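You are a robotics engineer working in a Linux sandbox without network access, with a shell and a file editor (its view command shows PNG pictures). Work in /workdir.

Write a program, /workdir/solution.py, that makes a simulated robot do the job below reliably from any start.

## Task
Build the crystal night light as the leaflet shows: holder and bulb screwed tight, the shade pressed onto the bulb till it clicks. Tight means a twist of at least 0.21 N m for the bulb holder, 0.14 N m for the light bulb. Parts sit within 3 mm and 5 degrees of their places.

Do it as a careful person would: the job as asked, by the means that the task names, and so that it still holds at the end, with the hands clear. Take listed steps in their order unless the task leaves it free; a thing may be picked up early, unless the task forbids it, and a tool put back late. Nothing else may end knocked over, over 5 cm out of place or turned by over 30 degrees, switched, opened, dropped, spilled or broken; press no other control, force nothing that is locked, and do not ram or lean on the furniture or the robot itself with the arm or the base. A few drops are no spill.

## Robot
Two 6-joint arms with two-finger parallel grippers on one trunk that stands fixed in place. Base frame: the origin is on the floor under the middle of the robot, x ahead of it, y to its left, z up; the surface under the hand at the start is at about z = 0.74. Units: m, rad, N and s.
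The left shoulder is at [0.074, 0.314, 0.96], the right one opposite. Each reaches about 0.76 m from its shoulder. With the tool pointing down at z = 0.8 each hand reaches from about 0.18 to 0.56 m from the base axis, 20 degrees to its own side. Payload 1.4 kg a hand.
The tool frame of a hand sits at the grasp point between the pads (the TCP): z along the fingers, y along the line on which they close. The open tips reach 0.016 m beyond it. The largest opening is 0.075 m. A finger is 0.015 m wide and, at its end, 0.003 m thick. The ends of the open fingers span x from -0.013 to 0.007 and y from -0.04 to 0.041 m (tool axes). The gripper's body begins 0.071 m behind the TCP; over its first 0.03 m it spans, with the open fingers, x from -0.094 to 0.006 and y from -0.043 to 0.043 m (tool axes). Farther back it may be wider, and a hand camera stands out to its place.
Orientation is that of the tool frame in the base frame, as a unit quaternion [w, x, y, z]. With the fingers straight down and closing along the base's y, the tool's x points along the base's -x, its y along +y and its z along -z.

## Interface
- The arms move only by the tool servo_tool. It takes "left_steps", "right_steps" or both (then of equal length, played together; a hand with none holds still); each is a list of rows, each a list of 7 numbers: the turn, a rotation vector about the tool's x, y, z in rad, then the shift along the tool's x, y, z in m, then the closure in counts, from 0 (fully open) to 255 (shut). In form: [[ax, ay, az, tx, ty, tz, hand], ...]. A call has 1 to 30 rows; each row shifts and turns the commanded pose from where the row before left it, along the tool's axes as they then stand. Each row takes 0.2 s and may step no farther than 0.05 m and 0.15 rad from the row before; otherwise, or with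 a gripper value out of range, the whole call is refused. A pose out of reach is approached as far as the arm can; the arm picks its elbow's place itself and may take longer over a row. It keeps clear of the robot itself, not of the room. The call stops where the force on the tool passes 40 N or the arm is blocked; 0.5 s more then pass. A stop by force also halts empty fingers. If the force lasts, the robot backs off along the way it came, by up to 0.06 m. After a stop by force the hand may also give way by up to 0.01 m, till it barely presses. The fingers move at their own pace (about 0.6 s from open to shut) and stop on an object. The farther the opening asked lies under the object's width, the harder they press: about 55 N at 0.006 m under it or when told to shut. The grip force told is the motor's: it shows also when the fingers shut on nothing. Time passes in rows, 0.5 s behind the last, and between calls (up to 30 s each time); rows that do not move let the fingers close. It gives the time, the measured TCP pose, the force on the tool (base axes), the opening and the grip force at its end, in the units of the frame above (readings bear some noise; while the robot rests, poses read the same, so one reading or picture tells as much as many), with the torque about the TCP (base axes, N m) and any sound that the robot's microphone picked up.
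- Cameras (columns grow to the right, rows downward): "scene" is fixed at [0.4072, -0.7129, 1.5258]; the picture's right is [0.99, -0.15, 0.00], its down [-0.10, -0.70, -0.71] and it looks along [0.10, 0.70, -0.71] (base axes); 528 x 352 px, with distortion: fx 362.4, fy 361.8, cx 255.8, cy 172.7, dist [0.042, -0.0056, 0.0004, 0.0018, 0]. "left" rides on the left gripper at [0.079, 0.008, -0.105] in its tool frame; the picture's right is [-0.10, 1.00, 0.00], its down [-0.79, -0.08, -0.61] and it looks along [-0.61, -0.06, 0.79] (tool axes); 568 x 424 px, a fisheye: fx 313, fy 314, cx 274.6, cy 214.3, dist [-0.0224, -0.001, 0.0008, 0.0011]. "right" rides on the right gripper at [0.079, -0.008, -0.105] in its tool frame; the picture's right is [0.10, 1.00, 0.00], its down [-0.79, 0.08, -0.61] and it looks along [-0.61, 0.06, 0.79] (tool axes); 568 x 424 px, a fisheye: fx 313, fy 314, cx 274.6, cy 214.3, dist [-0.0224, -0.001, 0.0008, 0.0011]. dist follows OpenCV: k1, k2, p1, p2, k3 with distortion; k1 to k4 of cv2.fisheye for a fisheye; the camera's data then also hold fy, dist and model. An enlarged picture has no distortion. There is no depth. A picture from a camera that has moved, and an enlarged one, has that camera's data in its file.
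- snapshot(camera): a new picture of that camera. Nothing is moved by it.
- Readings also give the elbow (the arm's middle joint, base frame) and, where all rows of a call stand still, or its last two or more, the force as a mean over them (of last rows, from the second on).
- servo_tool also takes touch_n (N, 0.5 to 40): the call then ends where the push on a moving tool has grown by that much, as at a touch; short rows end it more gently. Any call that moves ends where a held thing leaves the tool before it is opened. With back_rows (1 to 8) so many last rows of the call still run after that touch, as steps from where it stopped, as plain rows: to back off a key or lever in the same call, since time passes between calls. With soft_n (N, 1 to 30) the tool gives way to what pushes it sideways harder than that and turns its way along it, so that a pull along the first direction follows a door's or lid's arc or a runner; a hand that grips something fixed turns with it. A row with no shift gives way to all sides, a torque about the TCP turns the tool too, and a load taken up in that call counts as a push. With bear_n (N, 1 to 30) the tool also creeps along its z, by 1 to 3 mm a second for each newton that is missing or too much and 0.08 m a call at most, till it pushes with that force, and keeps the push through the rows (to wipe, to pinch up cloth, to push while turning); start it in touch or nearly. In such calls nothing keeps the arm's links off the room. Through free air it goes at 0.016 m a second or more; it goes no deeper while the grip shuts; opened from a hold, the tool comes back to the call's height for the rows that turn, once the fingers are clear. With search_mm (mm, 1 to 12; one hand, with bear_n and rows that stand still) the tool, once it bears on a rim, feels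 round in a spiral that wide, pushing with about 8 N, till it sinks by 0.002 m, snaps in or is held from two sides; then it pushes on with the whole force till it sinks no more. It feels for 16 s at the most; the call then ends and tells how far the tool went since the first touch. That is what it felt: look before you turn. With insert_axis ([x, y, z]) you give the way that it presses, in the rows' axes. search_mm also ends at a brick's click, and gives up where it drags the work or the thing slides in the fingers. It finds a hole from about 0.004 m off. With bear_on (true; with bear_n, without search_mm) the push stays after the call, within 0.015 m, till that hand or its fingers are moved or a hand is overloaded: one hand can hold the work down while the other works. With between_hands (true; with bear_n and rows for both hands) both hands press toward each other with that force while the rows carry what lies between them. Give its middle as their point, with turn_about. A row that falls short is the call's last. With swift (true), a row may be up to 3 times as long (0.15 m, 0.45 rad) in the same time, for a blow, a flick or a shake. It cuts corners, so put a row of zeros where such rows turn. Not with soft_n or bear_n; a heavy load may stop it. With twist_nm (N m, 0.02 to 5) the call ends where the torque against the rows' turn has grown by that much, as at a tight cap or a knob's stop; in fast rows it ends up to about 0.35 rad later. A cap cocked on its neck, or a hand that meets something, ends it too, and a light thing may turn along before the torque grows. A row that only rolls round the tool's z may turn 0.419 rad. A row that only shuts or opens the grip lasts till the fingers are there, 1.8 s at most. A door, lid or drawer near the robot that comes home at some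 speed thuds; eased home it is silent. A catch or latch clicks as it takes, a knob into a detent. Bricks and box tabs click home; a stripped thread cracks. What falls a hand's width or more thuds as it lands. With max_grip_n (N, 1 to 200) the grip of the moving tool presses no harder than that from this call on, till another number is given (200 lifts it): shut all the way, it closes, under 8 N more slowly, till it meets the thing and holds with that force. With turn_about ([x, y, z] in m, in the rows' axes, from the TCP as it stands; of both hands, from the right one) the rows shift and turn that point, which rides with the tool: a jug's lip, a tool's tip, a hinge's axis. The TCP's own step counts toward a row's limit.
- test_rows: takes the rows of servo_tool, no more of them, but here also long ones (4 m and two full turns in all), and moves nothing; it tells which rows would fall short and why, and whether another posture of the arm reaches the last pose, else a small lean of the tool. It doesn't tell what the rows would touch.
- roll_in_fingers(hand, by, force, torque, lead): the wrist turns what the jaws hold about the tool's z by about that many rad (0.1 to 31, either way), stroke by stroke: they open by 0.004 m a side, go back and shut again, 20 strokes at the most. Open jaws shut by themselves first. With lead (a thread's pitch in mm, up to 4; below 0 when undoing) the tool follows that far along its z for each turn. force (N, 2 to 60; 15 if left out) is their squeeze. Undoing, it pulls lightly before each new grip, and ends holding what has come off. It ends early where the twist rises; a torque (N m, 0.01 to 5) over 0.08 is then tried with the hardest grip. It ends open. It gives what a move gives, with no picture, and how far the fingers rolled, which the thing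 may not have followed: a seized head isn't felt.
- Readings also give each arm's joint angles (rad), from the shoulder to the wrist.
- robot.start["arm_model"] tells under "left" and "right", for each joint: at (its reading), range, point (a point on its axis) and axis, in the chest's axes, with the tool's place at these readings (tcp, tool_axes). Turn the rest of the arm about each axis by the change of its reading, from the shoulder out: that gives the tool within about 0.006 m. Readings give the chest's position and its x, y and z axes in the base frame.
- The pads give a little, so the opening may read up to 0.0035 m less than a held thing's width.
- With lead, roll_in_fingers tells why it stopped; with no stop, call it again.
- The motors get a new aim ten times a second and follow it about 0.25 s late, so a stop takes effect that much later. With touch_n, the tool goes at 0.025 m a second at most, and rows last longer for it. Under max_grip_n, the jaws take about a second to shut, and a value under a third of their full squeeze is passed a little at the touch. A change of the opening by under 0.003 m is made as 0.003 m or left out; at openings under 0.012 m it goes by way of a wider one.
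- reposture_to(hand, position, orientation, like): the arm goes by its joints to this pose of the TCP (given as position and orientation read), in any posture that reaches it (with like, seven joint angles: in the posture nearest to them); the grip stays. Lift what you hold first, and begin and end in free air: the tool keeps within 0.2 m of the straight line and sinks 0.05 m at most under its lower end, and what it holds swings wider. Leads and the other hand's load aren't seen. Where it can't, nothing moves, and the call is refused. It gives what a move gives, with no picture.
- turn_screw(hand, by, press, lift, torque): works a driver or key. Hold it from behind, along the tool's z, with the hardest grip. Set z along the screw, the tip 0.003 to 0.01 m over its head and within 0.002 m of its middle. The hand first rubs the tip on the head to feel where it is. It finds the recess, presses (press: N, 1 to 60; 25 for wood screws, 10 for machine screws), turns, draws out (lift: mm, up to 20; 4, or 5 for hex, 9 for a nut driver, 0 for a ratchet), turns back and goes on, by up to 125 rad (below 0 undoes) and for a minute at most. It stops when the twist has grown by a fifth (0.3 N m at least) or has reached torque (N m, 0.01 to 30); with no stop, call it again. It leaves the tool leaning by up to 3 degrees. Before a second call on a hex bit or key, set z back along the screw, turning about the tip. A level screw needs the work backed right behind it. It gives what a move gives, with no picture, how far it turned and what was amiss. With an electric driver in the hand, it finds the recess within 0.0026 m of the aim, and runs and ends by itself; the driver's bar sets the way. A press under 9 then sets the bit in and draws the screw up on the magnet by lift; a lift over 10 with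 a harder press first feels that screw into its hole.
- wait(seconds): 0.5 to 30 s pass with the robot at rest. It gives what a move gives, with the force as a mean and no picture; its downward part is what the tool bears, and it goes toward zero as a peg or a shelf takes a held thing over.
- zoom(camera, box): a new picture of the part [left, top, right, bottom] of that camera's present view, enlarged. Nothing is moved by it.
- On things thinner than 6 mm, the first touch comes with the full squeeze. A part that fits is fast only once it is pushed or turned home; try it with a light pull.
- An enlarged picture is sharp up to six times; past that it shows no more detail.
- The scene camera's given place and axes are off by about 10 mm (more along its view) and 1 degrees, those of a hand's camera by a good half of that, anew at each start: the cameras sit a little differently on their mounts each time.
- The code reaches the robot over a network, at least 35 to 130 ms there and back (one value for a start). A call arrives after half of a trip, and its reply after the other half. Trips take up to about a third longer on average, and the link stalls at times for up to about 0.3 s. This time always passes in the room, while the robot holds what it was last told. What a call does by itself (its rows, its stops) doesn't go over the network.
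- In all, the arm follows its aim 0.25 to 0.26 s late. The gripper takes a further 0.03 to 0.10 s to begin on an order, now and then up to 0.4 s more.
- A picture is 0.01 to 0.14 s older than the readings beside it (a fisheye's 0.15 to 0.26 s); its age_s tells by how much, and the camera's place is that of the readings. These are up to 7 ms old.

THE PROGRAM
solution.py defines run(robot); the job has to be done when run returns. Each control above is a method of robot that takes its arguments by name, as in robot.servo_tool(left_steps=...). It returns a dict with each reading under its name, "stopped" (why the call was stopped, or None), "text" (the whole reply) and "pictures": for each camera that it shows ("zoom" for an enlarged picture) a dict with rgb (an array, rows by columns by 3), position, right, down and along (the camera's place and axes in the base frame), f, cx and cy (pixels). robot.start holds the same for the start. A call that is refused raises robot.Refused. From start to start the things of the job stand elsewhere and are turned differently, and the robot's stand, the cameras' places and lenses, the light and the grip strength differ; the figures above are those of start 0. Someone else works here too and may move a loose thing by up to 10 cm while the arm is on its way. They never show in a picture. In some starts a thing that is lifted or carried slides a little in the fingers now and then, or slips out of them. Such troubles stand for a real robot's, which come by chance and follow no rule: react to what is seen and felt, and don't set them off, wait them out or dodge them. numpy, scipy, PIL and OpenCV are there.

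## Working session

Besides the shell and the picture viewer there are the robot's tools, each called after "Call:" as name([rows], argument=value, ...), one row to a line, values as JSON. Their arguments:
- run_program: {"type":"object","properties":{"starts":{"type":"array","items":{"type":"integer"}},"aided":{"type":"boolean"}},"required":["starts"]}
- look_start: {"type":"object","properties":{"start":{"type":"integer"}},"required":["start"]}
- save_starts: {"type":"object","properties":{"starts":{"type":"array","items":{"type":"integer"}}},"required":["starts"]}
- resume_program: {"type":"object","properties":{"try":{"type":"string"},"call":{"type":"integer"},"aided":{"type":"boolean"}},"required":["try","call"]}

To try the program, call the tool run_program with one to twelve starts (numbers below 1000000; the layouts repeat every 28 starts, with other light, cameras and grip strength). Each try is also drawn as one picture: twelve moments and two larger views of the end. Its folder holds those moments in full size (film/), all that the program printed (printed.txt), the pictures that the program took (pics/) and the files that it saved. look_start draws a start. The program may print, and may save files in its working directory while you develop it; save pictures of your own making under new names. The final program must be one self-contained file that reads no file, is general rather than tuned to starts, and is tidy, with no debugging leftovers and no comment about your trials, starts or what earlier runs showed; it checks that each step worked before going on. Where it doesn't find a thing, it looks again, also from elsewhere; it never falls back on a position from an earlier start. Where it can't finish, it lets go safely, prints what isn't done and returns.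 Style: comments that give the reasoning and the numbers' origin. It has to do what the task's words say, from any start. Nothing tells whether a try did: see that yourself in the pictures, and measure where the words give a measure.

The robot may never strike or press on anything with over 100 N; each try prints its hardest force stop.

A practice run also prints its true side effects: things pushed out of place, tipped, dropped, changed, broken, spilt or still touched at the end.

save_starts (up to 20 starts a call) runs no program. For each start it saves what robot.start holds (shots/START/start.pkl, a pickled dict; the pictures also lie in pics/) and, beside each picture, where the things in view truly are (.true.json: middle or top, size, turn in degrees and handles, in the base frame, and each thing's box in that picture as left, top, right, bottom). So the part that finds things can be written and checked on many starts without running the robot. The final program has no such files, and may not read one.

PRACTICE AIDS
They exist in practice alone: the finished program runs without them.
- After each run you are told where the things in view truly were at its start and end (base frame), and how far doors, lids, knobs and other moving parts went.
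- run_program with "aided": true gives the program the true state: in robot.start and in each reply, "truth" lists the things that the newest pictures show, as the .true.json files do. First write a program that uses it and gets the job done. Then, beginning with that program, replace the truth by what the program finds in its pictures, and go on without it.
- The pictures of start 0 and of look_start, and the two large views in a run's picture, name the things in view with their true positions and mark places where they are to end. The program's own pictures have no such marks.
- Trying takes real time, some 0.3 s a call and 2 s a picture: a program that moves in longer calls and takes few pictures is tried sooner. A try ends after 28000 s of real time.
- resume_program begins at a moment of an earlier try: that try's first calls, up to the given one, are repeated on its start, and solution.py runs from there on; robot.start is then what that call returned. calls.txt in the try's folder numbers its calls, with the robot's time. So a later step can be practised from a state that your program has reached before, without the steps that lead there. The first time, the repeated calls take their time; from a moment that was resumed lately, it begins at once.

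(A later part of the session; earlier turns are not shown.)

```bash
cd /workdir; cat src/a_geo.py src/b_shapes.py src/c_view.py
```

```text
import cv2
import numpy as np
from scipy.optimize import least_squares
from scipy.spatial.transform import Rotation

# ----------------------------------------------------------------------------------------------
# Geometry
# ----------------------------------------------------------------------------------------------
UP = np.array([0.0, 0.0, 1.0])
DEG = np.pi / 180


def norm(v):
    return float(np.sqrt(np.dot(v, v)))


def unit(v):
    v = np.asarray(v, float)
    return v / (np.linalg.norm(v, axis=-1, keepdims=True) + 1e-12)


def cross(a, b):
    return np.array([a[1] * b[2] - a[2] * b[1], a[2] * b[0] - a[0] * b[2], a[0] * b[1] - a[1] * b[0]])


def turn(v):
    """Rotation matrix of a rotation vector."""
    t = norm(v)
    if t < 1e-12:
        return np.eye(3)
    x, y, z = np.asarray(v) / t
    k = np.array([[0, -z, y], [z, 0, -x], [-y, x, 0]])
    return np.eye(3) + np.sin(t) * k + (1 - np.cos(t)) * k @ k


def rotvec(m):
    return Rotation.from_matrix(m).as_rotvec()


def angle(a, b):
    return float(np.arctan2(norm(cross(a, b)), np.dot(a, b)))


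def swing(a, b):
    """The smallest rotation that takes direction a to direction b."""
    return turn(unit(cross(a, b)) * angle(a, b))


def across(a):
    """Two unit vectors at right angles to a and to each other."""
    e = unit(cross(a, [1.0, 0, 0] if abs(a[0]) < 0.8 else [0, 1.0, 0]))
    return e, cross(a, e)


def leaning(tilt, azimuth):
    return np.array([np.sin(tilt) * np.cos(azimuth), np.sin(tilt) * np.sin(azimuth), np.cos(tilt)])


def flat(v):
    return np.array([v[0], v[1], 0.0])


def nearest_rotation(m):
    u, _, v = np.linalg.svd(m)
    return u @ v


# ----------------------------------------------------------------------------------------------
# Shapes.  Every part is turned on a lathe, so a profile describes it: points (r, z) in mm from
# the middle of its height, running up the outside; z points up in the finished lamp.  A third
# number marks a corner that shows as a line even where it is not part of the silhouette (or,
# if negative, one that is not there at all).
# ----------------------------------------------------------------------------------------------
class Shape:
    def __init__(self, name, profile):
        self.name = name
        self.set_profile(profile)

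    def set_profile(self, profile):
        self.profile = profile
        self.r, self.z = np.array([p[:2] for p in profile], float).T * 1e-3
        self.sharp = np.array([p[2] if len(p) > 2 else 0 for p in profile], float)
        self.radius, self.top, self.bottom = self.r.max(), self.z.max(), self.z.min()
        self.reach = np.hypot(self.r, self.z).max()

    def contains(self, r, z):
        """Whether points, given by radius and height, lie inside the profile (crossing count)."""
        r0, z0, r1, z1 = self.r, self.z, np.roll(self.r, -1), np.roll(self.z, -1)
        inside = np.zeros(r.shape, bool)
        for k in np.flatnonzero(z0 != z1):
            at = r0[k] + (z - z0[k]) * (r1[k] - r0[k]) / (z1[k] - z0[k])
            inside ^= ((z0[k] > z) != (z1[k] > z)) & (r < at)
        return inside

    def depth(self, axis):
        """How far the part reaches below its middle when its axis points that way."""
        return float(np.max(self.r * np.hypot(axis[0], axis[1]) - self.z * axis[2]))

    def hides(self, points, eye, centre, axis):
        """Whether the part lies on the way from each point to the eye."""
        way = unit(eye - points)
        rel = points - centre
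        mid = -np.sum(rel * way, 1)
        t = np.maximum(mid[:, None] + self.reach * np.linspace(-1, 1, 25), 0.002)
        x = rel[:, None] + way[:, None] * t[..., None]
        z = x @ axis
        r = np.sqrt(np.maximum(np.sum(x * x, 2) - z * z, 0))
        return (self.contains(r + 3e-4, z + 3e-4) & self.contains(r + 3e-4, z - 3e-4)).any(1)

    def outline(self, centre, axis, eye, step):
        """Points, tangents and weights of the lines that the part shows to an eye."""
        v = eye - centre
        h = v @ axis
        rho = norm(v - h * axis) + 1e-9
        e1 = (v - h * axis) / rho if rho > 1e-6 else across(axis)[0]
        e2 = cross(axis, e1)
        r, z = self.r, self.z
        nr, nz = np.roll(z, -1) - z, r - np.roll(r, -1)
        limit = nr * r - nz * (h - z)  # a face is seen where nr * rho * cos(phi) exceeds this

        # Circles: at sharp corners, and wherever a seen face borders on one that is turned away.
        count = np.where(r > 0, np.maximum(6, 2 * np.pi * r / step), 0).astype(int)
        k = np.repeat(np.arange(len(r)), count)
        phi = (np.arange(len(k)) - (np.cumsum(count) - count)[k] + 0.5) / count[k] * 2 * np.pi
        after = nr[k] * rho * np.cos(phi) > limit[k]
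        before = nr[k - 1] * rho * np.cos(phi) > limit[k - 1]
        convex = (nr[k - 1] * nz[k] - nz[k - 1] * nr[k]) > 0
        weight = np.where(after & before, self.sharp[k], (after != before) & convex & (self.sharp[k] >= 0))
        k, phi, weight = k[weight > 0], phi[weight > 0], weight[weight > 0]
        rr, zz, dr, dz, dphi = [r[k]], [z[k]], [0 * phi], [0 * phi], [1 + 0 * phi]
        phis, weights = [phi], [weight]

        # Straight silhouettes of the cones and cylinders.
        for k in np.flatnonzero((nr > 0) & (np.abs(limit) < nr * rho)):
            n = int(np.hypot(nr[k], nz[k]) / step + 0.7)
            s = np.tile((np.arange(n) + 0.5) / max(n, 1), 2)
            phis.append(np.repeat([1.0, -1.0], n) * np.arccos(limit[k] / (nr[k] * rho)))
            for values, new in ((rr, r[k] - s * nz[k]), (zz, z[k] + s * nr[k]), (dr, 0 * s - nz[k]),
                                (dz, 0 * s + nr[k]), (dphi, 0 * s), (weights, 0 * s + 1)):
                values.append(new)
        rr, zz, dr, dz, dphi, phi = (np.concatenate(a)[:, None] for a in (rr, zz, dr, dz, dphi, phis))
        out = np.cos(phi) * e1 + np.sin(phi) * e2
        points = centre + rr * out + zz * axis
        tangents = unit(dr * out + dz * axis + dphi * (np.cos(phi) * e2 - np.sin(phi) * e1))
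        seen = ~self.hides(points, eye, centre, axis)
        return points[seen], tangents[seen], np.concatenate(weights)[seen]


class Fingertip:
    """The outline of a finger's end as the hand's camera sees it, from the pad's near corner (mm)."""
    name, radius, reach = "fingertip", 0.02, 0.03
    CORNER = np.array([0.0056, 0, 0.016])
    LINE = np.array([(-19, 0, 0.35), (-7.3, 0, 13.5), (-4.7, 0, 16.1), (5.6, 0, 16), (6.2, 1, 15.6), (6.2, 1.9, 16.15),
                     (6.2, 2.76, 15.44), (6.2, 7.45, -11.1), (6.2, 9.8, -16.9)]) * 1e-3 - CORNER

    def __init__(self, rot, sign):
        self.line = self.LINE * [1, sign, 1] @ rot.T

    def outline(self, centre, axis, eye, step):
        counts = [int(norm(b - a) / step * 2) + 1 for a, b in zip(self.line, self.line[1:])]
        points = [np.linspace(a, b, 2 * n + 1)[1::2] for a, b, n in zip(self.line, self.line[1:], counts)]
        return centre + np.concatenate(points), np.repeat(unit(np.diff(self.line, axis=0)), counts, 0), np.ones(sum(counts))


def arc(radius, z, first, last, n):
    return [(radius * np.cos(a), z + radius * np.sin(a)) for a in np.linspace(first, last, n)]


def bored(outside):
    """Adds the 11 mm through hole, with its 1 mm chamfer at each end, to a profile."""
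    lo, hi = outside[0][1], outside[-1][1]
    return [(5.5, lo + 1, 0.7), (6.5, lo, 0.5)] + outside + [(6.5, hi, 0.5), (5.5, hi - 1, 0.7)]


def ball(radius, half):
    a = np.arcsin(half / radius)
    return bored(arc(radius, 0, -a, a, 17))


COLLAR = Shape("bronze collar", bored([(17, -6, 1), (17, 2, 0.7), (12, 6)]))
LARGE_BALL = Shape("large crystal ball", ball(23, 21))
BEAD = Shape("brass bead", bored([(9, -6), (12, -4, 0.7), (12, 4, 0.7), (9, 6)]))
SMALL_BALL = Shape("small crystal ball", ball(18.5, 16.5))
DISH = Shape("drip dish", bored([(11, -11), (34, -5.1), (34, -4.1, 1), (10.9, -8.4, 0.3), (10.9, 11, 1)]))
SLEEVE = Shape("candle sleeve", bored([(11, -18.8, 1), (11, 18.8, 1)]))
HOLDER = Shape("bulb holder", [(0, -9), (5.35, -9), (5.35, -17.9, 0.5), (6.35, -18.9, 0.5), (11, -18.9, 0.5),
                               (15, -14.9, 0.5), (15, 3.7, 0.7), (15, 18.9, 1), (8.2, 18.9, 0.3), (7.2, 17.9, 0.5),
                               (7.2, 9), (0, 9)])
BULB = Shape("light bulb", [(0, -35.1), (4.4, -35.1), (6.5, -30.8), (6.5, -19.7, 0.3), (7.9, -18.2), (10.9, -8.2)]
             + arc(20.9, 14.2, -46.5 * DEG, 90 * DEG, 17))
SHADE = Shape("small lampshade", [(0, -47), (61.5, -47), (60, -43, 1), (42.2, 25.7, 1), (40.2, 30, 1), (0, 30)])
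# The foot's heights count from the table.
FOOT = Shape("night light foot", [(0, 0), (52, 0), (52, 9, 0.7), (46.3, 10.4, 0.5), (44.1, 16.5, 0.7), (15, 24),
                                  (5, 24), (5, 194), (4, 196), (0, 196)])
# The rod's upper end, from its tip: 12 mm of thread, then the plain shaft.
ROD = Shape("rod", [(0, -36), (5, -36, -1), (5, -11.9, 1), (4.9, -11.4), (4.9, -2.5), (3.95, 0, 1), (0, 0)])
STACK = [COLLAR, LARGE_BALL, BEAD, SMALL_BALL, DISH, SLEEVE]  # in the leaflet's order
DOME, ROD_TOP = 0.024, 0.196  # heights over the table


# ----------------------------------------------------------------------------------------------
# Pictures and fitting
# ----------------------------------------------------------------------------------------------
class View:
    """A picture with its lens and its camera's pose (eye; axes as columns right, down, along)."""

    def __init__(self, picture, eye=None, axes=None):
        self.rgb = np.asarray(picture["rgb"])[..., :3].astype(np.float32)
        self.size = np.array(self.rgb.shape[1::-1])
        self.f = np.array([picture["f"], picture.get("fy", picture["f"])], float)
        self.c = np.array([picture["cx"], picture["cy"]], float)
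        self.k = np.array(picture["dist"], float) if picture.get("model") == "fisheye" else None
        self.eye = np.array(picture["position"], float) if eye is None else eye
        self.axes = nearest_rotation(np.c_[picture["right"], picture["down"], picture["along"]]) if axes is None else axes
        self.free = cv2.erode((self.rgb.max(2) > 0).astype(np.uint8), np.ones((3, 3))) > 0
        self.free = cv2.morphologyEx(self.free.astype(np.uint8), cv2.MORPH_CLOSE, np.ones((15, 15))) > 0
        self.q = self.tool = self.opening = None
        self.screens = []  # other things, which may stand in the way
        self.cache = {}

    def bend(self, t):
        return 1 + t ** 2 * (self.k[0] + t ** 2 * (self.k[1] + t ** 2 * (self.k[2] + t ** 2 * self.k[3])))

    def project(self, points):
        x = (np.asarray(points) - self.eye) @ self.axes
        if self.k is None:
            return x[..., :2] / np.maximum(x[..., 2:], 1e-3) * self.f + self.c
        r = np.hypot(x[..., :1], x[..., 1:2]) + 1e-12
        t = np.minimum(np.arctan2(r, x[..., 2:]), 1.5)
        return x[..., :2] / r * t * self.bend(t) * self.f + self.c

    def rays(self, pixels):
        x = (np.asarray(pixels, float) - self.c) / self.f
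        if self.k is None:
            return unit(np.concatenate([x, np.ones_like(x[..., :1])], -1)) @ self.axes.T
        r = np.hypot(x[..., :1], x[..., 1:]) + 1e-12
        t = r
        for _ in range(4):
            t = r / self.bend(t)
        return np.concatenate([x / r * np.sin(t), np.cos(t)], -1) @ self.axes.T

    def scale(self, point):
        """Pixels to the metre at that point."""
        d = point - self.eye
        return self.f[0] / (norm(d) if self.k is not None else max(d @ self.axes[:, 2], 0.02))

    def usable(self, pixels):
        u = np.round(pixels).astype(int)
        inside = np.all((u > 2) & (u < self.size - 3), -1)
        u = np.clip(u, 0, self.size - 1)
        return inside & self.free[u[..., 1], u[..., 0]]

    def covered(self, points):
        """Whether the camera's own hand is in the way of those points."""
        if self.tool is None:
            return np.zeros(points.shape[:-1], bool)
        x, eye = (points - self.tool[0]) @ self.tool[1], (self.eye - self.tool[0]) @ self.tool[1]
        way = x - eye
        # The fingers' sides toward the camera: 3 mm thick at the end, 8 mm at 15 mm behind the TCP.
        t = (0.007 - eye[0]) / np.minimum(way[..., 0], -1e-9)
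        at = eye + t[..., None] * way
        out = np.abs(at[..., 1]) - self.opening / 2
        hidden = (t < 1) & (at[..., 2] < 0.017) & (out < np.interp(at[..., 2], [-0.05, -0.015, 0.016], [0.025, 0.0095, 0.0045]))
        hidden &= (out > -0.0005) | (at[..., 2] < -0.058)
        # Their pads, whose far edges slope back at 45 degrees.
        t = (np.sign(way[..., 1]) * (self.opening / 2 + 0.001) - eye[1]) / (way[..., 1] + 1e-12)
        at = eye + t[..., None] * way
        hidden |= (t > 0) & (t < 1) & (at[..., 2] < 0.017) & (at[..., 0] < 0.008) & (at[..., 0] > at[..., 2] - 0.026)
        for other in self.screens:
            hidden |= other.shape.hides(points.reshape(-1, 3), self.eye, other.centre, other.axis).reshape(hidden.shape)
        return hidden

    def channels(self, blur):
        """Brightness and two colour differences."""
        if blur not in self.cache:
            r, g, b = cv2.split(cv2.GaussianBlur(self.rgb, (0, 0), blur))
            self.cache[blur] = cv2.merge([(r + g + b) / 3, 1.2 * (r - b), 1.2 * (g - (r + b) / 2)])
        return self.cache[blur]

    def directions(self, shrink, spread):
        """Edge directions as doubled-angle vectors, near unit length on any clear edge."""
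        if (shrink, spread) not in self.cache:
            img = self.channels(0.7 * shrink)[::shrink, ::shrink]
            gx, gy = (cv2.Sobel(img, -1, *d) / (8 * img[..., :1] + 200) for d in ((1, 0), (0, 1)))
            field = np.dstack([(gx * gx - gy * gy).sum(2), 2 * (gx * gy).sum(2)])
            field /= (gx * gx + gy * gy).sum(2, keepdims=True) + 0.02 ** 2
            field *= self.free[::shrink, ::shrink, None]
            self.cache[shrink, spread] = cv2.GaussianBlur(field, (0, 0), spread)
        return self.cache[shrink, spread]

    def lines(self, shape, centre, axis, spacing):
        """A part's outline in this picture: points, tangents, weights, pixels and normals."""
        points, tangents, weights = shape.outline(centre, axis, self.eye, spacing)
        u = self.project(points)
        t = unit(self.project(points + 1e-4 * tangents) - u)
        return points, tangents, weights, u, np.c_[-t[:, 1], t[:, 0]]

    def edges(self, u, normals, reach, blur):
        """Edge strength along each normal, at whole pixels from -reach to reach."""
        s = np.arange(-reach - 1, reach + 2)[None, :, None]
        along = np.c_[normals[:, 1], -normals[:, 0]][:, None] * 1.5 * blur
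        grid = (u[:, None] + s * normals[:, None]).astype(np.float32)
        img = self.channels(blur)
        v = sum(cv2.remap(img, (grid + k * along).astype(np.float32), None, cv2.INTER_LINEAR,
                          borderMode=cv2.BORDER_REPLICATE) for k in (-1, 0, 1)) / 3
        contrast = np.linalg.norm(v[:, 2:] - v[:, :-2], axis=2) / (v[..., 0].mean(1, keepdims=True) + 25)
        return contrast * blur * self.usable(grid[:, 1:-1])


class Fit:
    """A part's pose as one picture shows it."""

    def __init__(self, shape, centre, axis, score=0.0, info=None, shown=1.0):
        self.shape, self.centre, self.axis = shape, np.array(centre, float), np.array(axis, float)
        self.score, self.info, self.shown = score, info, shown


def search(view, shape, poses, radius, keep=3):
    """Slides the outline of each trial pose over the picture, up to radius (m) across the view."""
    scale = view.scale(poses[0][0])
    shrink = int(np.clip(scale * shape.radius / 22, 1, 6))
    pad = int(radius * scale / shrink) + 2
    field = view.directions(shrink, 0.9)
    found = []
    for centre, axis in poses:
        _, _, w, u, n = view.lines(shape, centre, axis, max(shape.reach / 14, 2 * shrink / scale))
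        if len(u) < 8:
            continue
        cell = np.round(u / shrink).astype(int)
        lo, hi = cell.min(0), cell.max(0) + 1
        stamp = np.zeros((*(hi - lo)[::-1], 2), np.float32)
        np.add.at(stamp, (cell[:, 1] - lo[1], cell[:, 0] - lo[0]),
                  w[:, None] * np.c_[n[:, 0] ** 2 - n[:, 1] ** 2, 2 * n[:, 0] * n[:, 1]])
        if (hi - lo).max() > 900:
            continue
        window = cv2.warpAffine(field, np.float32([[1, 0, pad - lo[0]], [0, 1, pad - lo[1]]]),
                                tuple(int(x) for x in hi - lo + 2 * pad), flags=cv2.INTER_NEAREST)
        _, best, _, at = cv2.minMaxLoc(cv2.matchTemplate(window, stamp, cv2.TM_CCORR))
        mid = view.project(centre)
        move = swing(view.rays(mid), view.rays(mid + (np.array(at) - pad) * shrink))
        found.append(Fit(shape, view.eye + move @ (centre - view.eye), move @ axis, best / w.sum()))
    return sorted(found, key=lambda f: -f.score)[:keep]


def refine(view, start, place=0.01, lean=0.2, first=0.0012):
    """Pulls the outline onto the edges.  place (m) and lean (rad) tie it to its starting pose."""
    shape, centre, axis = start.shape, start.centre.copy(), start.axis.copy()
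    scale = view.scale(centre)
    fine = max(0.8, scale * 1.2e-4)
    blur = 0.7 if fine < 1 else 1.0
    info = None
    for width in np.r_[np.geomspace(max(first * scale, 1.5 * fine), fine, 7), fine]:
        points, tangents, w, u, n = view.lines(shape, centre, axis, max(shape.reach / 40, 2.5 / scale))
        ok = view.usable(u) & ~view.covered(points)
        shown = w[ok].sum() / max(w.sum(), 1)
        if ok.sum() < 12:
            return Fit(shape, centre, axis, 0.0, None, shown)
        points, tangents, w, u, n = points[ok], tangents[ok], w[ok], u[ok], n[ok]
        reach = int(2.5 * width) + 2
        g = view.edges(u, n, reach, blur)
        s = np.arange(1 - reach, reach)
        peak = (g[:, 1:-1] >= g[:, :-2]) & (g[:, 1:-1] > g[:, 2:])
        merit = peak * g[:, 1:-1] ** 2 / (g[:, 1:-1] ** 2 + 0.025 ** 2) * np.exp(-0.25 * (s / width) ** 2)
        k, i = np.argmax(merit * g[:, 1:-1] ** 0.3, 1), np.arange(len(u))
        a, b, c = g[i, k], g[i, k + 1], g[i, k + 2]
        off = s[k] + np.clip(0.5 * (a - c) / (a - 2 * b + c - 1e-9), -0.5, 0.5)
        sure = merit[i, k] * np.exp(0.25 * (s[k] ** 2 - off ** 2) / width ** 2)

        # An edge point and the eye span a plane with the tangent; the model point belongs in it.
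        plane = unit(np.cross(view.rays(u + off[:, None] * n), tangents))
        e = np.array(across(axis))
        jac = np.c_[plane, np.cross(points - centre, plane) @ e.T]
        gap = np.sum(plane * (points - view.eye), 1)
        weight = w * sure * (scale / width) ** 2 * min(1, 40 / len(u))
        info = jac.T @ (jac * weight[:, None])
        tie = np.array([place ** -2] * 3 + [lean ** -2] * 2)
        drift = np.r_[centre - start.centre, e @ cross(start.axis, axis)]
        step = -np.linalg.solve(info + np.diag(tie), jac.T @ (weight * gap) + tie * drift)
        centre, axis = centre + step[:3], turn(step[3:] @ e) @ axis
    lift = np.zeros((5, 6))
    lift[:3, :3], lift[3:, 3:] = np.eye(3), e
    return Fit(shape, centre, axis, float(w @ sure / w.sum()), lift.T @ info @ lift, shown)
```

```bash
cd /workdir; cat src/d_kin.py src/e_room.py
```

```text
# ----------------------------------------------------------------------------------------------
# Kinematics.  The figures are the left arm's model from robot.start["arm_model"], turned back to
# zero readings; the right arm is its mirror image.
# ----------------------------------------------------------------------------------------------
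JOINT_POINTS = np.array([[0.06, 0.3, 0.9191], [0.08, 0.3, 0.96], [0.08, 0.3, 1.224],
                         [0.02, 0.3, 1.469], [-0.0195, 0.3, 1.543], [0.02, 0.2648, 1.543]])
JOINT_AXES = np.array([[0, 0, -1.0], [0, 1, 0], [0, 1, 0], [0, 1, 0], [-1, 0, 0], [0, 1, 0]])
TCP_AT_ZERO = np.array([0.064, 0.1338, 1.543])
TOOL_AT_ZERO = np.array([[1.0, 0, 0], [0, 0, -1], [0, 1, 0]])
JOINT_LOW = np.array([-2.583, -1.536, 0.035, -1.536, 0.035, -2.059])
JOINT_HIGH = np.array([3.019, 2.059, 3.054, 1.536, 3.107, 2.059])
MIRROR = {"left": np.array([1.0, 1, 1]), "right": np.array([1.0, -1, 1])}
SKEW = np.array([np.cross(np.eye(3), a) for a in JOINT_AXES])


def forward(q, side):
    """TCP, tool axes and joint points for one set of joint angles or for many."""
    q = np.asarray(q, float)
    rot = np.broadcast_to(np.eye(3), q.shape[:-1] + (3, 3))
    shift = np.zeros(q.shape[:-1] + (3,))
    points = []
    for i, (at, k) in enumerate(zip(JOINT_POINTS, SKEW)):
        points.append(rot @ at + shift)
        t = q[..., i, None, None]
        rot = rot @ (np.eye(3) + np.sin(t) * k + (1 - np.cos(t)) * (k @ k))
        shift = points[-1] - rot @ at
    m = MIRROR[side]
    return (rot @ TCP_AT_ZERO + shift) * m, rot @ TOOL_AT_ZERO * np.outer(m, m), np.stack(points, -2) * m


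def inverse(p, rot, side):
    """Joint angles with the elbow up, for one pose or for many; NaN beyond the arm's length."""
    m = MIRROR[side]
    p, rot = np.asarray(p) * m, rot * np.outer(m, m)
    wrist = p - 0.044 * rot[..., 0] - 0.1662 * rot[..., 2] - [0.06, 0.3, 0.96]
    base = np.arctan2(wrist[..., 1], wrist[..., 0])
    c, s = np.cos(base)[..., None], np.sin(base)[..., None]
    out, side_way, up = c * rot[..., 0, :] + s * rot[..., 1, :], c * rot[..., 1, :] - s * rot[..., 0, :], rot[..., 2, :]
    bend = np.arctan2(out[..., 2], up[..., 2]) % (2 * np.pi)
    x = np.hypot(wrist[..., 0], wrist[..., 1]) - 0.074 * np.sin(bend) - 0.02
    z = wrist[..., 2] - 0.074 * np.cos(bend)
    upper, fore = 0.264, np.hypot(0.06, 0.245)
    cos_elbow = (x * x + z * z - upper ** 2 - fore ** 2) / (2 * upper * fore)
    elbow = np.where(np.abs(cos_elbow) < 0.96, np.arccos(np.clip(cos_elbow, -1, 1)), np.nan)
    q2 = np.arctan2(x, z) - np.arctan2(fore * np.sin(elbow), upper + fore * cos_elbow)
    q3 = elbow + np.arctan2(0.06, 0.245)
    level = np.cos(bend)[..., None] * out - np.sin(bend)[..., None] * up
    return np.stack([-base, q2, q3, bend - q2 - q3, np.arccos(np.clip(-side_way[..., 2], -1, 1)),
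                     np.arctan2(level[..., 1], level[..., 0])], -1)


def joint_room(q):
    """Distance to the nearest joint stop (rad); negative where a pose is out of reach."""
    return np.nan_to_num(np.minimum(q - JOINT_LOW, JOINT_HIGH - q).min(-1), nan=-1.0)


def attitude(yaw, lean):
    """Tool axes: the fingers lean from straight down toward the heading yaw, the camera under them."""
    return turn(UP * yaw) @ np.diag([-1.0, 1, -1]) @ turn([0, -lean, 0])


def friction_lag(q):
    """How far each joint trails its command (rad).  The lag grows with the weight on the joint."""
    tcp, rot, points = forward(q, "left")
    out = np.stack([np.cos(q[..., 0]), -np.sin(q[..., 0]), 0 * q[..., 0]], -1)
    hand = tcp - rot @ [0.044, 0, 0.1]
    shoulder = np.abs(np.sum((0.5 * hand + 0.5 * points[..., 2, :] - points[..., 1, :]) * out, -1))
    wrist = np.abs(np.sum((hand - points[..., 3, :]) * out, -1))
    one = np.ones_like(wrist)
    return np.stack([0.008 * one, 0.005 + 0.06 * shoulder, 0.016 * one, 0.010 + 0.16 * wrist,
                     0.013 * one, 0.012 * one], -1)


# Measured with the hand's camera against small steps of each joint (rad): half the play between
# a reading and its link, and how far a joint that breaks loose may miss its aim.
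PLAY = np.array([3.2, 1.2, 1.0, 1.2, 1.5, 1.0]) * 1e-3
JUMP = np.array([1.2, 3, 4, 4, 4, 2]) * 1e-3


# ----------------------------------------------------------------------------------------------
# Calibration.  The readings come from the motors, so each arm is modelled with an offset at each
# joint, a shift of its base and an error in its camera's mount (15 numbers).  They are fitted to
# everything the camera has seen: things that stand still, the table's level and the fingertips.
# ----------------------------------------------------------------------------------------------
class Calibration:
    # Expected sizes of the errors, from the robot's description: 2 to 6 degrees and some
    # millimetres at the fingertips; 6 mm and 0.6 degrees at the camera.
    SPREAD = np.r_[np.array([1.0, 2, 2, 3.5, 3, 3]) * DEG, [0.008] * 3, [0.007] * 3, [0.7 * DEG] * 3]
    MIDDLE = np.array([0, 0.1, 1.9, 1.14, 1.57, 0])

    def __init__(self, side, mount_place, mount_axes):
        self.side, self.mount_place, self.mount_axes = side, mount_place, mount_axes
        self.set(np.zeros(15))
        self.sightings, self.plumbs, self.tips = [], [], []

    def set(self, x):
        self.x = x
        self.shift = x[6:9] + forward(self.MIDDLE, self.side)[0] - forward(self.MIDDLE + x[:6], self.side)[0]
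        self.eye, self.axes = self.mount_place + x[9:12], turn(x[12:]) @ self.mount_axes

    def tool(self, q):
        p, rot, _ = forward(q + self.x[:6], self.side)
        return p + self.shift, rot

    def joints(self, p, rot):
        return inverse(p - self.shift, rot, self.side) - self.x[:6]

    def camera(self, q):
        p, rot = self.tool(q)
        return p + rot @ self.eye, rot @ self.axes

    def readings(self, picture):
        """The joint readings behind a picture; its camera pose has more digits than they do."""
        rot = nearest_rotation(np.c_[picture["right"], picture["down"], picture["along"]]) @ self.mount_axes.T
        return inverse(picture["position"] - rot @ self.mount_place, rot, self.side)

    def note(self, view, fit, mark):
        """Files a sighting of a thing that stands at the same place as long as it has this mark."""
        spread = np.linalg.inv(fit.info + np.diag([0.02 ** -2] * 3 + [0.1 ** -2] * 3))[:3, :3]
        d = fit.centre - view.eye
        # The joints' play leaves about 0.6 mm; an edge may lie 0.8 px off, which tells on the distance.
        far = 0.005 + 0.8 / (fit.shape.radius * view.scale(fit.centre))
        spread = spread + 0.0006 ** 2 * np.eye(3) + far ** 2 * np.outer(d, d)
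        root = np.linalg.cholesky(np.linalg.inv(view.axes.T @ spread @ view.axes)).T
        self.sightings.append((view.q, view.axes.T @ d, root, mark))
        if fit.shape is FOOT:
            # The foot stands plumb, which tells how the camera is tilted.
            spread = np.linalg.inv(fit.info + np.diag([0.02 ** -2] * 3 + [0.1 ** -2] * 3))[3:, 3:]
            t = np.cross(np.eye(3), fit.axis) @ view.axes
            root = np.linalg.cholesky(np.linalg.inv(t.T @ spread @ t + 0.006 ** 2 * np.eye(3))).T
            self.plumbs.append((view.q, view.axes.T @ fit.axis, root))

    def solve(self):
        """Refits the model; gives the place of each mark.  A mark is (number, height, its doubt)."""
        q, seen, root, marks = zip(*self.sightings)
        q, seen, root = np.array(q), np.array(seen), np.array(root)
        names = sorted(set(marks))
        index = np.array([names.index(m) for m in marks])
        height, doubt = np.array([m[1:] for m in names]).T
        plumb_q, plumb, plumb_root = (np.array(a) for a in zip(*self.plumbs)) if self.plumbs else (q[:0], seen[:0], root[:0])
        tip, tip_ray = (np.array(a) for a in zip(*self.tips)) if self.tips else (seen[:0], seen[:0])

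        def misfit(x):
            self.set(x[:15])
            eye, axes = self.camera(q)
            places = x[15:].reshape(-1, 3)
            gap = np.einsum("nij,nj->ni", root, np.einsum("nji,nj->ni", axes, places[index] - eye) - seen)
            lean = np.einsum("nij,nj->ni", plumb_root, self.camera(plumb_q)[1][:, 2] - plumb)
            fingers = (unit((tip - self.eye) @ self.axes) - tip_ray) / 0.002
            soft = np.r_[gap.ravel(), lean.ravel()]
            return np.r_[soft / (1 + (soft / 2.5) ** 2) ** 0.25, (places[:, 2] - height) / doubt, fingers.ravel(), x[:15] / self.SPREAD]

        eye, axes = self.camera(q)
        guess = eye + np.einsum("nij,nj->ni", axes, seen)
        start = np.r_[self.x, np.concatenate([np.median(guess[index == i], 0) for i in range(len(names))])]
        result = least_squares(misfit, start, x_scale=np.r_[self.SPREAD, [0.005] * 3 * len(names)], max_nfev=40)
        self.set(result.x[:15])
        return dict(zip(names, result.x[15:].reshape(-1, 3)))


# ----------------------------------------------------------------------------------------------
# The room: what stands where, and how near the hand comes to it
# ----------------------------------------------------------------------------------------------
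TABLE = 0.74
BOARD = 0.008  # thickness of the two parts boards

# Each shape as rounded drums (radius, bottom, top, rounding; mm), for keeping clear of it.
SOLIDS = {
    COLLAR: [(17, -6, 6, 1)], LARGE_BALL: [(23, -23, 23, 23)], BEAD: [(12, -6, 6, 1)],
    SMALL_BALL: [(18.5, -18.5, 18.5, 18.5)], DISH: [(34, -11, -5, 1), (11, -11, 11, 0)],
    SLEEVE: [(11, -19, 19, 0)], HOLDER: [(15, -19, 19, 0)], BULB: [(21, -7, 35, 21), (8, -35, 0, 2)],
    FOOT: [(52, 0, 18, 2), (25, 0, 27, 5), (5, 0, 196, 0)],
    SHADE: [(62, -47, -10, 0), (52, -10, 30, 0), (7.3, 0, 47, 1)],
}


class Thing:
    def __init__(self, shape, centre, axis):
        self.shape, self.centre, self.axis = shape, np.array(centre, float), np.array(axis, float)
        self.mark = None

    def distance(self, points):
        rel = points - self.centre
        z = rel @ self.axis
        r = np.sqrt(np.maximum(np.sum(rel * rel, -1) - z * z, 0))
        best = np.inf
        for radius, lo, hi, soft in np.array(SOLIDS[self.shape]) * 1e-3:
            a, b = r - radius + soft, np.abs(z - (lo + hi) / 2) - (hi - lo) / 2 + soft
            best = np.minimum(best, np.hypot(np.maximum(a, 0), np.maximum(b, 0)) + np.minimum(np.maximum(a, b), 0) - soft)
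        return best


class Box:
    def __init__(self, centre, half, yaw=0.0):
        self.centre, self.half, self.axes = np.array(centre, float), np.array(half, float), turn(UP * yaw)

    def distance(self, points):
        d = np.abs((points - self.centre) @ self.axes) - self.half
        return np.linalg.norm(np.maximum(d, 0), axis=-1) + np.minimum(d.max(-1), 0)

    def outside(self, points):
        """Distance from its outline, seen from above; negative over it."""
        d = (np.abs((points - self.centre) @ self.axes) - self.half)[..., :2]
        return np.linalg.norm(np.maximum(d, 0), axis=-1) + np.minimum(d.max(-1), 0)


class Room:
    def __init__(self):
        self.things, self.boards, self.studs = {}, [], []
        # The robot's own beam, trunk and shoulders, as far out as test_rows keeps the hand from them.
        self.walls = [Box([0, 0, 0.822], [0.171, 0.435, 0.027]), Box([0, 0, 0.7], [0.045, 0.18, 0.37]),
                      Box([0.02, 0.3, 0.93], [0.085, 0.08, 0.045]), Box([0.02, -0.3, 0.93], [0.085, 0.08, 0.045])]

    def level(self, point):
        """Height of the surface under a point."""
        return TABLE + BOARD * any(b.outside(point) < 0 for b in self.boards)

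    def floor_distance(self, points):
        return np.min([points[..., 2] - TABLE] + [b.distance(points) for b in self.boards], 0)

    def distance(self, points, skip=()):
        """Distance to all that stands on the table and the boards."""
        others = [t for s, t in self.things.items() if s not in skip] + self.studs + self.walls
        return np.min([np.ones(points.shape[:-1])] + [t.distance(points) for t in others], 0)


# The hand as spheres (x, y, z, radius; mm, tool axes).  A finger's y counts from its pad.
FINGER = np.array([(4.5, 1.5, 14.5, 1.5), (-4.5, 1.5, 14.5, 1.5), (4.5, 2, 6, 2.5), (-11, 2, 6, 2.5), (4, 3, -5, 3.5),
                   (-8, 3, -5, 3.5), (-20, 3, -5, 3.5), (2, 5, -20, 6), (-15, 5, -20, 6), (-32, 5, -20, 6),
                   (0, 10, -38, 10), (-28, 10, -38, 10), (-55, 10, -38, 10), (-3, 11, -56, 13),
                   (-42, 11, -56, 13), (-78, 11, -58, 13)]) * 1e-3
BODY = np.array([(x, y, -81, 16) for x in (-79, -56, -33, -9) for y in (-30, -10, 10, 30)]
                + [(-44, 0, -118, 40), (-44, 0, -160, 40), (20, 0, -118, 10), (45, 0, -118, 10),
                   (68, 0, -115, 12), (84, 0, -111, 19)]) * 1e-3
TIPS = np.tile(np.arange(len(FINGER)) < 7, 2)  # the spheres that come near the surface in a grasp


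def hand_spheres(opening):
    fingers = np.r_[FINGER, FINGER]
    fingers[:, 1] = (fingers[:, 1] + opening / 2) * np.repeat([1, -1], len(FINGER))
    return np.r_[fingers, BODY]
```

```bash
cd /workdir; cat src/f_arm.py src/g_eyes.py
```

```text
# ----------------------------------------------------------------------------------------------
# An arm with its gripper and camera
# ----------------------------------------------------------------------------------------------
class Trouble(Exception):
    """A step did not work; the caller may try again another way."""


class Lost(Trouble):
    """A thing is not where it was believed to be."""

    def __init__(self, shape):
        super().__init__("the %s is not where it was" % shape.name)
        self.shape = shape


class Hold:
    """A thing in the fingers, with its centre and axis in tool axes."""

    def __init__(self, thing, centre, axis):
        self.thing, self.centre, self.axis = thing, centre, axis


WIDEST = 0.075


def closure_for(opening):
    return int(np.clip(round(255 * (1 - opening / WIDEST)), 0, 255))


class Arm:
    def __init__(self, robot, side, room):
        self.robot, self.side, self.room = robot, side, room
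        self.q = np.delete(robot.start[side + "_joint angles"], 2)
        self.read(robot.start)
        self.command = self.q.copy()
        self.closure, self.held, self.other = 0, None, None
        self.nudges = 0
        picture = robot.start["pictures"][side]
        p, rot, _ = forward(self.q, side)
        axes = nearest_rotation(np.c_[picture["right"], picture["down"], picture["along"]])
        self.cal = Calibration(side, rot.T @ (picture["position"] - p), rot.T @ axes)
        self.lens = View(picture)

    def read(self, reply):
        self.reply = reply
        reading = np.delete(reply[self.side + "_joint angles"], 2)  # the third reading is a dummy
        self.slack = np.clip(reading - self.q, -PLAY, PLAY)
        self.q = reading - self.slack
        self.opening = reply[self.side + "_gripper_width"]

    def pose(self):
        return self.cal.tool(self.q)

    def heading(self, point):
        """The direction from the arm's first joint to a point."""
        return float(np.arctan2(point[1] - 0.3 * MIRROR[self.side][1], point[0] - 0.06))

    def reach(self, p, rot, room=0.04):
        q = self.cal.joints(p, rot)
        if np.any(joint_room(q) < room):
            raise Trouble("out of reach")
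        return q

    # ---- moving ----
    def send(self, commands, rest=1, pause=0, **options):
        """Plays joint commands as servo rows, with still rows before and after; tells whether all ran."""
        commands = [self.command] * (1 + pause) + list(commands)
        commands += commands[-1:] * rest
        p, rot, _ = forward(commands, self.side)
        rows = [[*map(float, rotvec(rot[i].T @ rot[i + 1])), *map(float, rot[i].T @ (p[i + 1] - p[i])), self.closure]
                for i in range(len(p) - 1)]
        for i in range(0, len(rows), 30):
            self.read(self.robot.servo_tool(**{self.side + "_steps": rows[i:i + 30]}, **options))
            if self.reply["stopped"] or any("out of reach" in key for key in self.reply):
                # A stop sets the commands of both arms to where they stand.
                self.other.read(self.reply)
                self.command, self.other.command = self.q.copy(), self.other.q.copy()
                return False
            self.command = commands[min(i + 30, len(rows))]
        return True

    def follow(self, path, step=0.04, swing_step=0.14, rest=1, **options):
        """Takes the joints along a path.  Each command leads its joint by the friction's lag."""
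        at, lead, commands = self.q, self.command - self.q, [self.command]
        for q in path:
            move, lag = q - at, friction_lag(q)
            way = np.sign(move)
            sliding = (lead * way > 0.6 * lag) & (lead * way < 1.6 * lag + 0.004) & (np.abs(move) < 0.03)
            moves = np.abs(move) > 0.0015
            lead = np.where(moves & ~sliding, way * lag, lead)
            at = np.where(moves, q, at)
            commands.append(at + lead)
        fine = np.concatenate([np.linspace(a, b, 41)[1:] for a, b in zip(commands, commands[1:])])
        fine = np.r_[[self.command], fine]
        p, rot, _ = forward(fine, self.side)
        turned = np.linalg.norm(np.diff(rot, axis=0), axis=(1, 2)) / np.sqrt(2)
        rows = np.r_[0, np.cumsum(np.maximum(np.linalg.norm(np.diff(p, axis=0), axis=1) / step, turned / swing_step) + 1e-9)]
        marks = np.linspace(0, rows[-1], int(np.ceil(rows[-1])) + 1)[1:]
        return self.send(list(np.array([np.interp(marks, rows, j) for j in fine.T]).T), rest, **options)

    def straight(self, p, rot, pivot=np.zeros(3)):
        """Joint path on which the point pivot (tool axes) goes straight to its place at that pose."""
        p0, rot0 = self.pose()
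        a, b, spin = p0 + rot0 @ pivot, p + rot @ pivot, rotvec(rot @ rot0.T)
        share = np.linspace(0, 1, 2 + int(max(norm(b - a) / 0.012, norm(spin) / 0.08)))[1:]
        rots = np.array([turn(s * spin) @ rot0 for s in share])
        return self.reach(a + share[:, None] * (b - a) - rots @ pivot, rots, 0.0)

    def line(self, p, rot=None, step=0.025, pivot=np.zeros(3), **options):
        return self.follow(self.straight(p, self.pose()[1] if rot is None else rot, pivot), step, **options)

    def settle(self, p, rot, point=np.zeros(3), level=0.0008, height=0.0012, tilt=0.025, tries=8):
        """Nudges the hand till its point (tool axes) is that near its place at the pose.

        A joint that moves at all moves by jumps, so each nudge uses the joints that do least harm.
        """
        def miss(q):
            now, axes = self.cal.tool(q)
            return np.r_[(p + rot @ point - now - axes @ point) / [level, level, height], rotvec(rot @ axes.T) / tilt]

        def worst(e):
            return max(norm(e[:2]), abs(e[2]), norm(e[3:]))

        for _ in range(tries):
            e = miss(self.q)
            if worst(e) < 1:
                break
            jac = np.array([e - miss(self.q + 1e-3 * d) for d in np.eye(6)]).T / 1e-3
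            lead, lag = self.command - self.q, friction_lag(self.q)
            options = []
            for bits in range(1, 64):
                used = (bits >> np.arange(6)) % 2
                move = np.linalg.lstsq(jac * used, e, rcond=1e-6)[0] * used
                rest = e - jac @ move
                doubt = jac * used * JUMP * np.where(move * lead > 0, 1, 1.4)
                options.append((worst(rest) > 0.6, rest @ rest + np.sum(doubt ** 2), bits, move))
            move = min(options)[3]
            way = np.sign(move)
            goal = np.where(way, self.q + move + way * np.maximum(lead * way + 0.0005, 0.8 * lag), self.command)
            if not self.send(list(np.linspace(self.command, goal, 3 + int(np.abs(move).max() / 0.03))[1:])):
                break
            self.nudges += 1
        return worst(miss(self.q))

    def grip(self, opening, force=None):
        """Opens to that width or, given a force (N), shuts on what lies between the fingers."""
        self.closure = 255 if force else closure_for(opening)
        self.send([], rest=1, **({"max_grip_n": force} if force else {}))

    # ---- keeping clear ----
    def spheres(self, q, opening=None, load=True):
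        """Centres and radii of the spheres that cover the hand, its load, wrist and forearm."""
        p, rot, joints = forward(q + self.cal.x[:6], self.side)
        hand = hand_spheres(self.opening if opening is None else opening)
        if self.held and load:
            hold, shape = self.held, self.held.thing.shape
            e = np.array(across(hold.axis))
            for radius, lo, hi, soft in np.array(SOLIDS[shape]) * 1e-3:
                size = min(radius, (hi - lo) / 2)
                ring = np.r_[e, -e, (e + e[::-1] * [[1], [-1]]) * 0.707, -(e + e[::-1] * [[1], [-1]]) * 0.707]
                for z in (lo + size, hi - size):
                    hand = np.r_[hand, np.c_[hold.centre + z * hold.axis + ring * (radius - size), [size] * 8]]
        centres = p[..., None, :] + np.einsum("...ij,nj->...ni", rot, hand[:, :3])
        share = np.array([0, 0.25, 0.5, 0.75])[:, None]
        links = np.concatenate([joints[..., 4:5, :], joints[..., 3:4, :] * (1 - share) + joints[..., 2:3, :] * share], -2)
        return np.concatenate([centres, links], -2) + self.cal.shift, np.r_[hand[:, 3], [0.04] * 5]

    def clearance(self, q, opening=None, skip=(), load=True):
        centres, radii = self.spheres(q, opening, load)
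        skip = list(skip) + ([self.held.thing.shape] if self.held else [])
        d = np.minimum(self.room.floor_distance(centres), self.room.distance(centres, skip))
        theirs, sizes = self.other.spheres(self.other.q)
        big = sizes > 0.012
        d = np.minimum(d, (np.linalg.norm(centres[..., None, :] - theirs[big], axis=-1) - sizes[big] - 0.015).min(-1))
        return (d - radii).min(-1)

    def route(self, goal, margin=0.03):
        """Joint waypoints to the goal that keep the margin, but for a cone round each end."""
        ends = np.array([self.q, goal])
        spare, (places, rots) = self.clearance(ends), self.cal.tool(ends)

        def shortfall(stops):
            q = np.concatenate([np.linspace(a, b, 3 + int(np.abs(b - a).max() / 0.06)) for a, b in zip(stops, stops[1:])])
            away = np.linalg.norm(self.cal.tool(q)[0][:, None] - places, axis=2)
            return float(np.max(np.minimum(margin, (spare - 0.004 + 0.15 * away).min(1)) - self.clearance(q)))

        def raised(k):
            """The end itself, and poses over it that are in reach, leaning more where they must."""
            found = [[]]
            for height in (places[k][2] + 0.05, 0.9, 1.0, 1.08):
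                for tip in (0.0, 0.3, 0.6):
                    q = self.cal.joints(np.r_[places[k][:2], height], rots[k] @ turn([0, -tip, 0]))
                    if height > places[k][2] + 0.02 and joint_room(q) > 0.05:
                        found.append([q])
                        break
            return found

        between = [[]] + [[self.cal.joints(np.array([0.06, 0.3 * MIRROR[self.side][1], z]) + 0.33 * leaning(np.pi / 2, -b), attitude(-b, 0.7))]
                          for z in (1.02, 1.12) for b in (ends[:, 0].mean() * MIRROR[self.side][1],)]
        ways = [[self.q] + a + m + b + [goal] for a in raised(0) for b in raised(1) for m in between]
        ways.sort(key=lambda w: np.abs(np.diff(w, axis=0) * [2, 2, 2, 1, 1, 0.5]).max(1).sum() + 0.1 * len(w))
        best, least = None, np.inf
        for way in ways:
            short = shortfall(way)
            if short < least:
                best, least = way, short
            if least <= 0:
                break
        if least > 0.6 * margin:
            raise Trouble("no clear way")
        return best[1:]

    def travel(self, goal, step=0.04, rest=1):
        stops = self.route(goal)
        for q in stops:
            if not self.follow([q], step, rest=rest if q is stops[-1] else 0):
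                raise Trouble("the arm was stopped on its way")
        # The command can't be read back.  A miss that friction doesn't explain means it is elsewhere.
        miss, lag = self.q - goal, friction_lag(goal)
        self.command = self.command + miss - np.clip(miss, -lag, lag)

    # ---- seeing ----
    def view(self, picture):
        q = self.cal.readings(picture) - self.slack
        view = View(picture, *self.cal.camera(q))
        view.q, view.opening = q, self.opening
        view.tool = self.cal.tool(q)
        return view

    def snapshot(self):
        return self.view(self.robot.snapshot(camera=self.side)["pictures"][self.side])

    def aim(self, points):
        """Where points lie in the camera's whole picture as the arm now stands."""
        self.lens.eye, self.lens.axes = self.cal.camera(self.q)
        return self.lens.project(points)

    def zoom(self, centre, radius):
        """An enlarged picture of the ball of that radius round the centre."""
        u = self.aim(centre)
        half = np.clip(radius * self.lens.scale(centre), 48, 200)  # 48 px is six times enlarged
        if np.any(np.abs(u - self.lens.size / 2) > self.lens.size / 2 + half / 2):
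            raise Trouble("out of the camera's view")
        u = np.clip(u, half, self.lens.size - half)
        box = [int(x) for x in np.r_[np.round(u) - int(half), np.round(u) + int(half)]]
        return self.view(self.robot.zoom(camera=self.side, box=box)["pictures"]["zoom"])


# ----------------------------------------------------------------------------------------------
# Close looks: at the fingertips, at a thing whose place is about known, at what the hand holds
# ----------------------------------------------------------------------------------------------
class Eyes:
    def __init__(self, robot):
        self.robot, self.room = robot, Room()
        self.left, self.right = Arm(robot, "left", self.room), Arm(robot, "right", self.room)
        self.left.other, self.right.other = self.right, self.left
        self.marks = 0

    def say(self, *words):
        pass

    def show(self, view, fits, *words):
        pass

    def new_mark(self, thing):
        """Gives a thing a new name for the calibration, with the height that it must stand at."""
        self.marks += 1
        if thing.shape is FOOT:
            thing.mark = (self.marks, TABLE, 0.0005)
        elif abs(thing.axis[2]) > np.cos(4 * DEG):
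            thing.mark = (self.marks, self.room.level(thing.centre) + thing.shape.depth(UP), 0.001)
        else:
            thing.mark = (self.marks, TABLE + BOARD / 2 + thing.shape.depth(thing.axis), 0.005)

    def find_fingertips(self, arm):
        """Tells the calibration in which directions the camera sees the ends of its own fingers."""
        found = []
        for sign in (-1, 1):
            corner = Fingertip.CORNER + [0, sign * arm.opening / 2, 0]
            p, rot = arm.pose()
            view = arm.zoom(p + rot @ (corner - [0.005, 0, 0.008]), 0.032)
            (p, rot), view.tool = view.tool, None
            fit = self.match(view, Fingertip(rot, sign), p + rot @ corner, [UP], 0.022, 1e-4)
            self.show(view, [fit], "tip", rot.T @ (fit.centre - p - rot @ corner) * 1000)
            if fit.score < 0.8:
                return
            found.append((corner, unit(fit.centre - view.eye) @ view.axes))
        arm.cal.tips += found

    def screen(self, arm, view, point, size, skip):
        """Notes in the view which things may hide some of the ball of that size round the point."""
        things = dict(self.room.things)
        if arm.held:
            p, rot = view.tool
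            things[arm.held.thing.shape] = Thing(arm.held.thing.shape, p + rot @ arm.held.centre, rot @ arm.held.axis)
        sight = np.linspace(view.eye, point, 30)
        view.screens = [t for s, t in things.items() if s is not skip and t.distance(sight).min() < size]

    def match(self, view, shape, centre, axes, doubt, lean=0.15):
        """The best fit of a part that lies within doubt (m) of centre with one of those axes."""
        d = centre - view.eye
        steps = int(doubt / norm(d) / 0.05 + 0.5)
        poses = [(centre + d * 0.05 * k, a) for k in sorted(range(-steps, steps + 1), key=abs) for a in axes]
        fits = [refine(view, f, max(doubt / 2, 0.002), lean) for f in search(view, shape, poses, doubt)]
        return max(fits, key=lambda f: f.score * min(1, f.shown / 0.6), default=Fit(shape, centre, axes[0]))

    def measure(self, arm, thing, doubt=0.008, least=0.5, upright=False):
        """Looks closely at a thing that stands about where it is believed to, and takes the new pose."""
        shape = thing.shape
        size = shape.radius if shape is FOOT else shape.reach
        view = arm.zoom(thing.centre, 1.1 * size + doubt)
        self.screen(arm, view, thing.centre, size, shape)
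        upright |= shape is FOOT
        fit = self.match(view, shape, thing.centre, [thing.axis], doubt, 0.03 if upright else 0.15)
        self.show(view, [fit], "measure", (fit.centre - thing.centre) * 1000, angle(fit.axis, thing.axis) / DEG)
        if fit.score < least or fit.shown < 0.35:
            raise Lost(shape)
        if thing.mark:
            arm.cal.note(view, fit, thing.mark)
        thing.centre = fit.centre
        if not upright:
            thing.axis = fit.axis
        return fit

    def find_rod(self, arm, tip, doubt):
        """The place of the rod's tip."""
        view = arm.zoom(tip - 0.014 * UP, 0.022 + doubt)
        self.screen(arm, view, tip, 0.04, FOOT)
        fit = self.match(view, ROD, tip, [UP], doubt, 0.02)
        # The long shaft fits at any height, so try several for the tip.
        starts = [Fit(ROD, np.r_[fit.centre[:2], tip[2] + dz], UP) for dz in (-0.003, -0.0015, 0, 0.0015, 0.003)]
        fit = max([fit] + [refine(view, f, 0.003, 0.02) for f in starts], key=lambda f: f.score)
        self.show(view, [fit], "rod", (fit.centre - tip) * 1000, fit.axis)
        if fit.score < 0.65:
            raise Lost(FOOT)
        return fit.centre

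    def check_hold(self, arm, doubt=0.005):
        """Measures how the part sits in the fingers; gives how far it has shifted there."""
        hold, (p, rot) = arm.held, arm.pose()
        shape = hold.thing.shape
        if abs(arm.opening - GRIPS[shape].width + 0.001) > 0.0035:
            raise Lost(shape)
        view = arm.zoom(p + rot @ hold.centre, 1.1 * shape.reach + doubt)
        p, rot = view.tool
        axes = [rot @ turn([0, a, 0]) @ hold.axis for a in (0, -0.15, 0.15)]
        fit = self.match(view, shape, p + rot @ hold.centre, axes, doubt)
        centre, axis = rot.T @ (fit.centre - p), rot.T @ fit.axis
        self.show(view, [fit], "hold", (centre - hold.centre) * 1000, angle(axis, hold.axis) / DEG, centre * 1000, lean_of(axis) / DEG, axis[1] / DEG)
        if fit.score < 0.4:
            raise Trouble("the %s is not seen in the fingers" % shape.name)
        shift, hold.centre, hold.axis = norm(centre - hold.centre), centre, axis
        return shift
```

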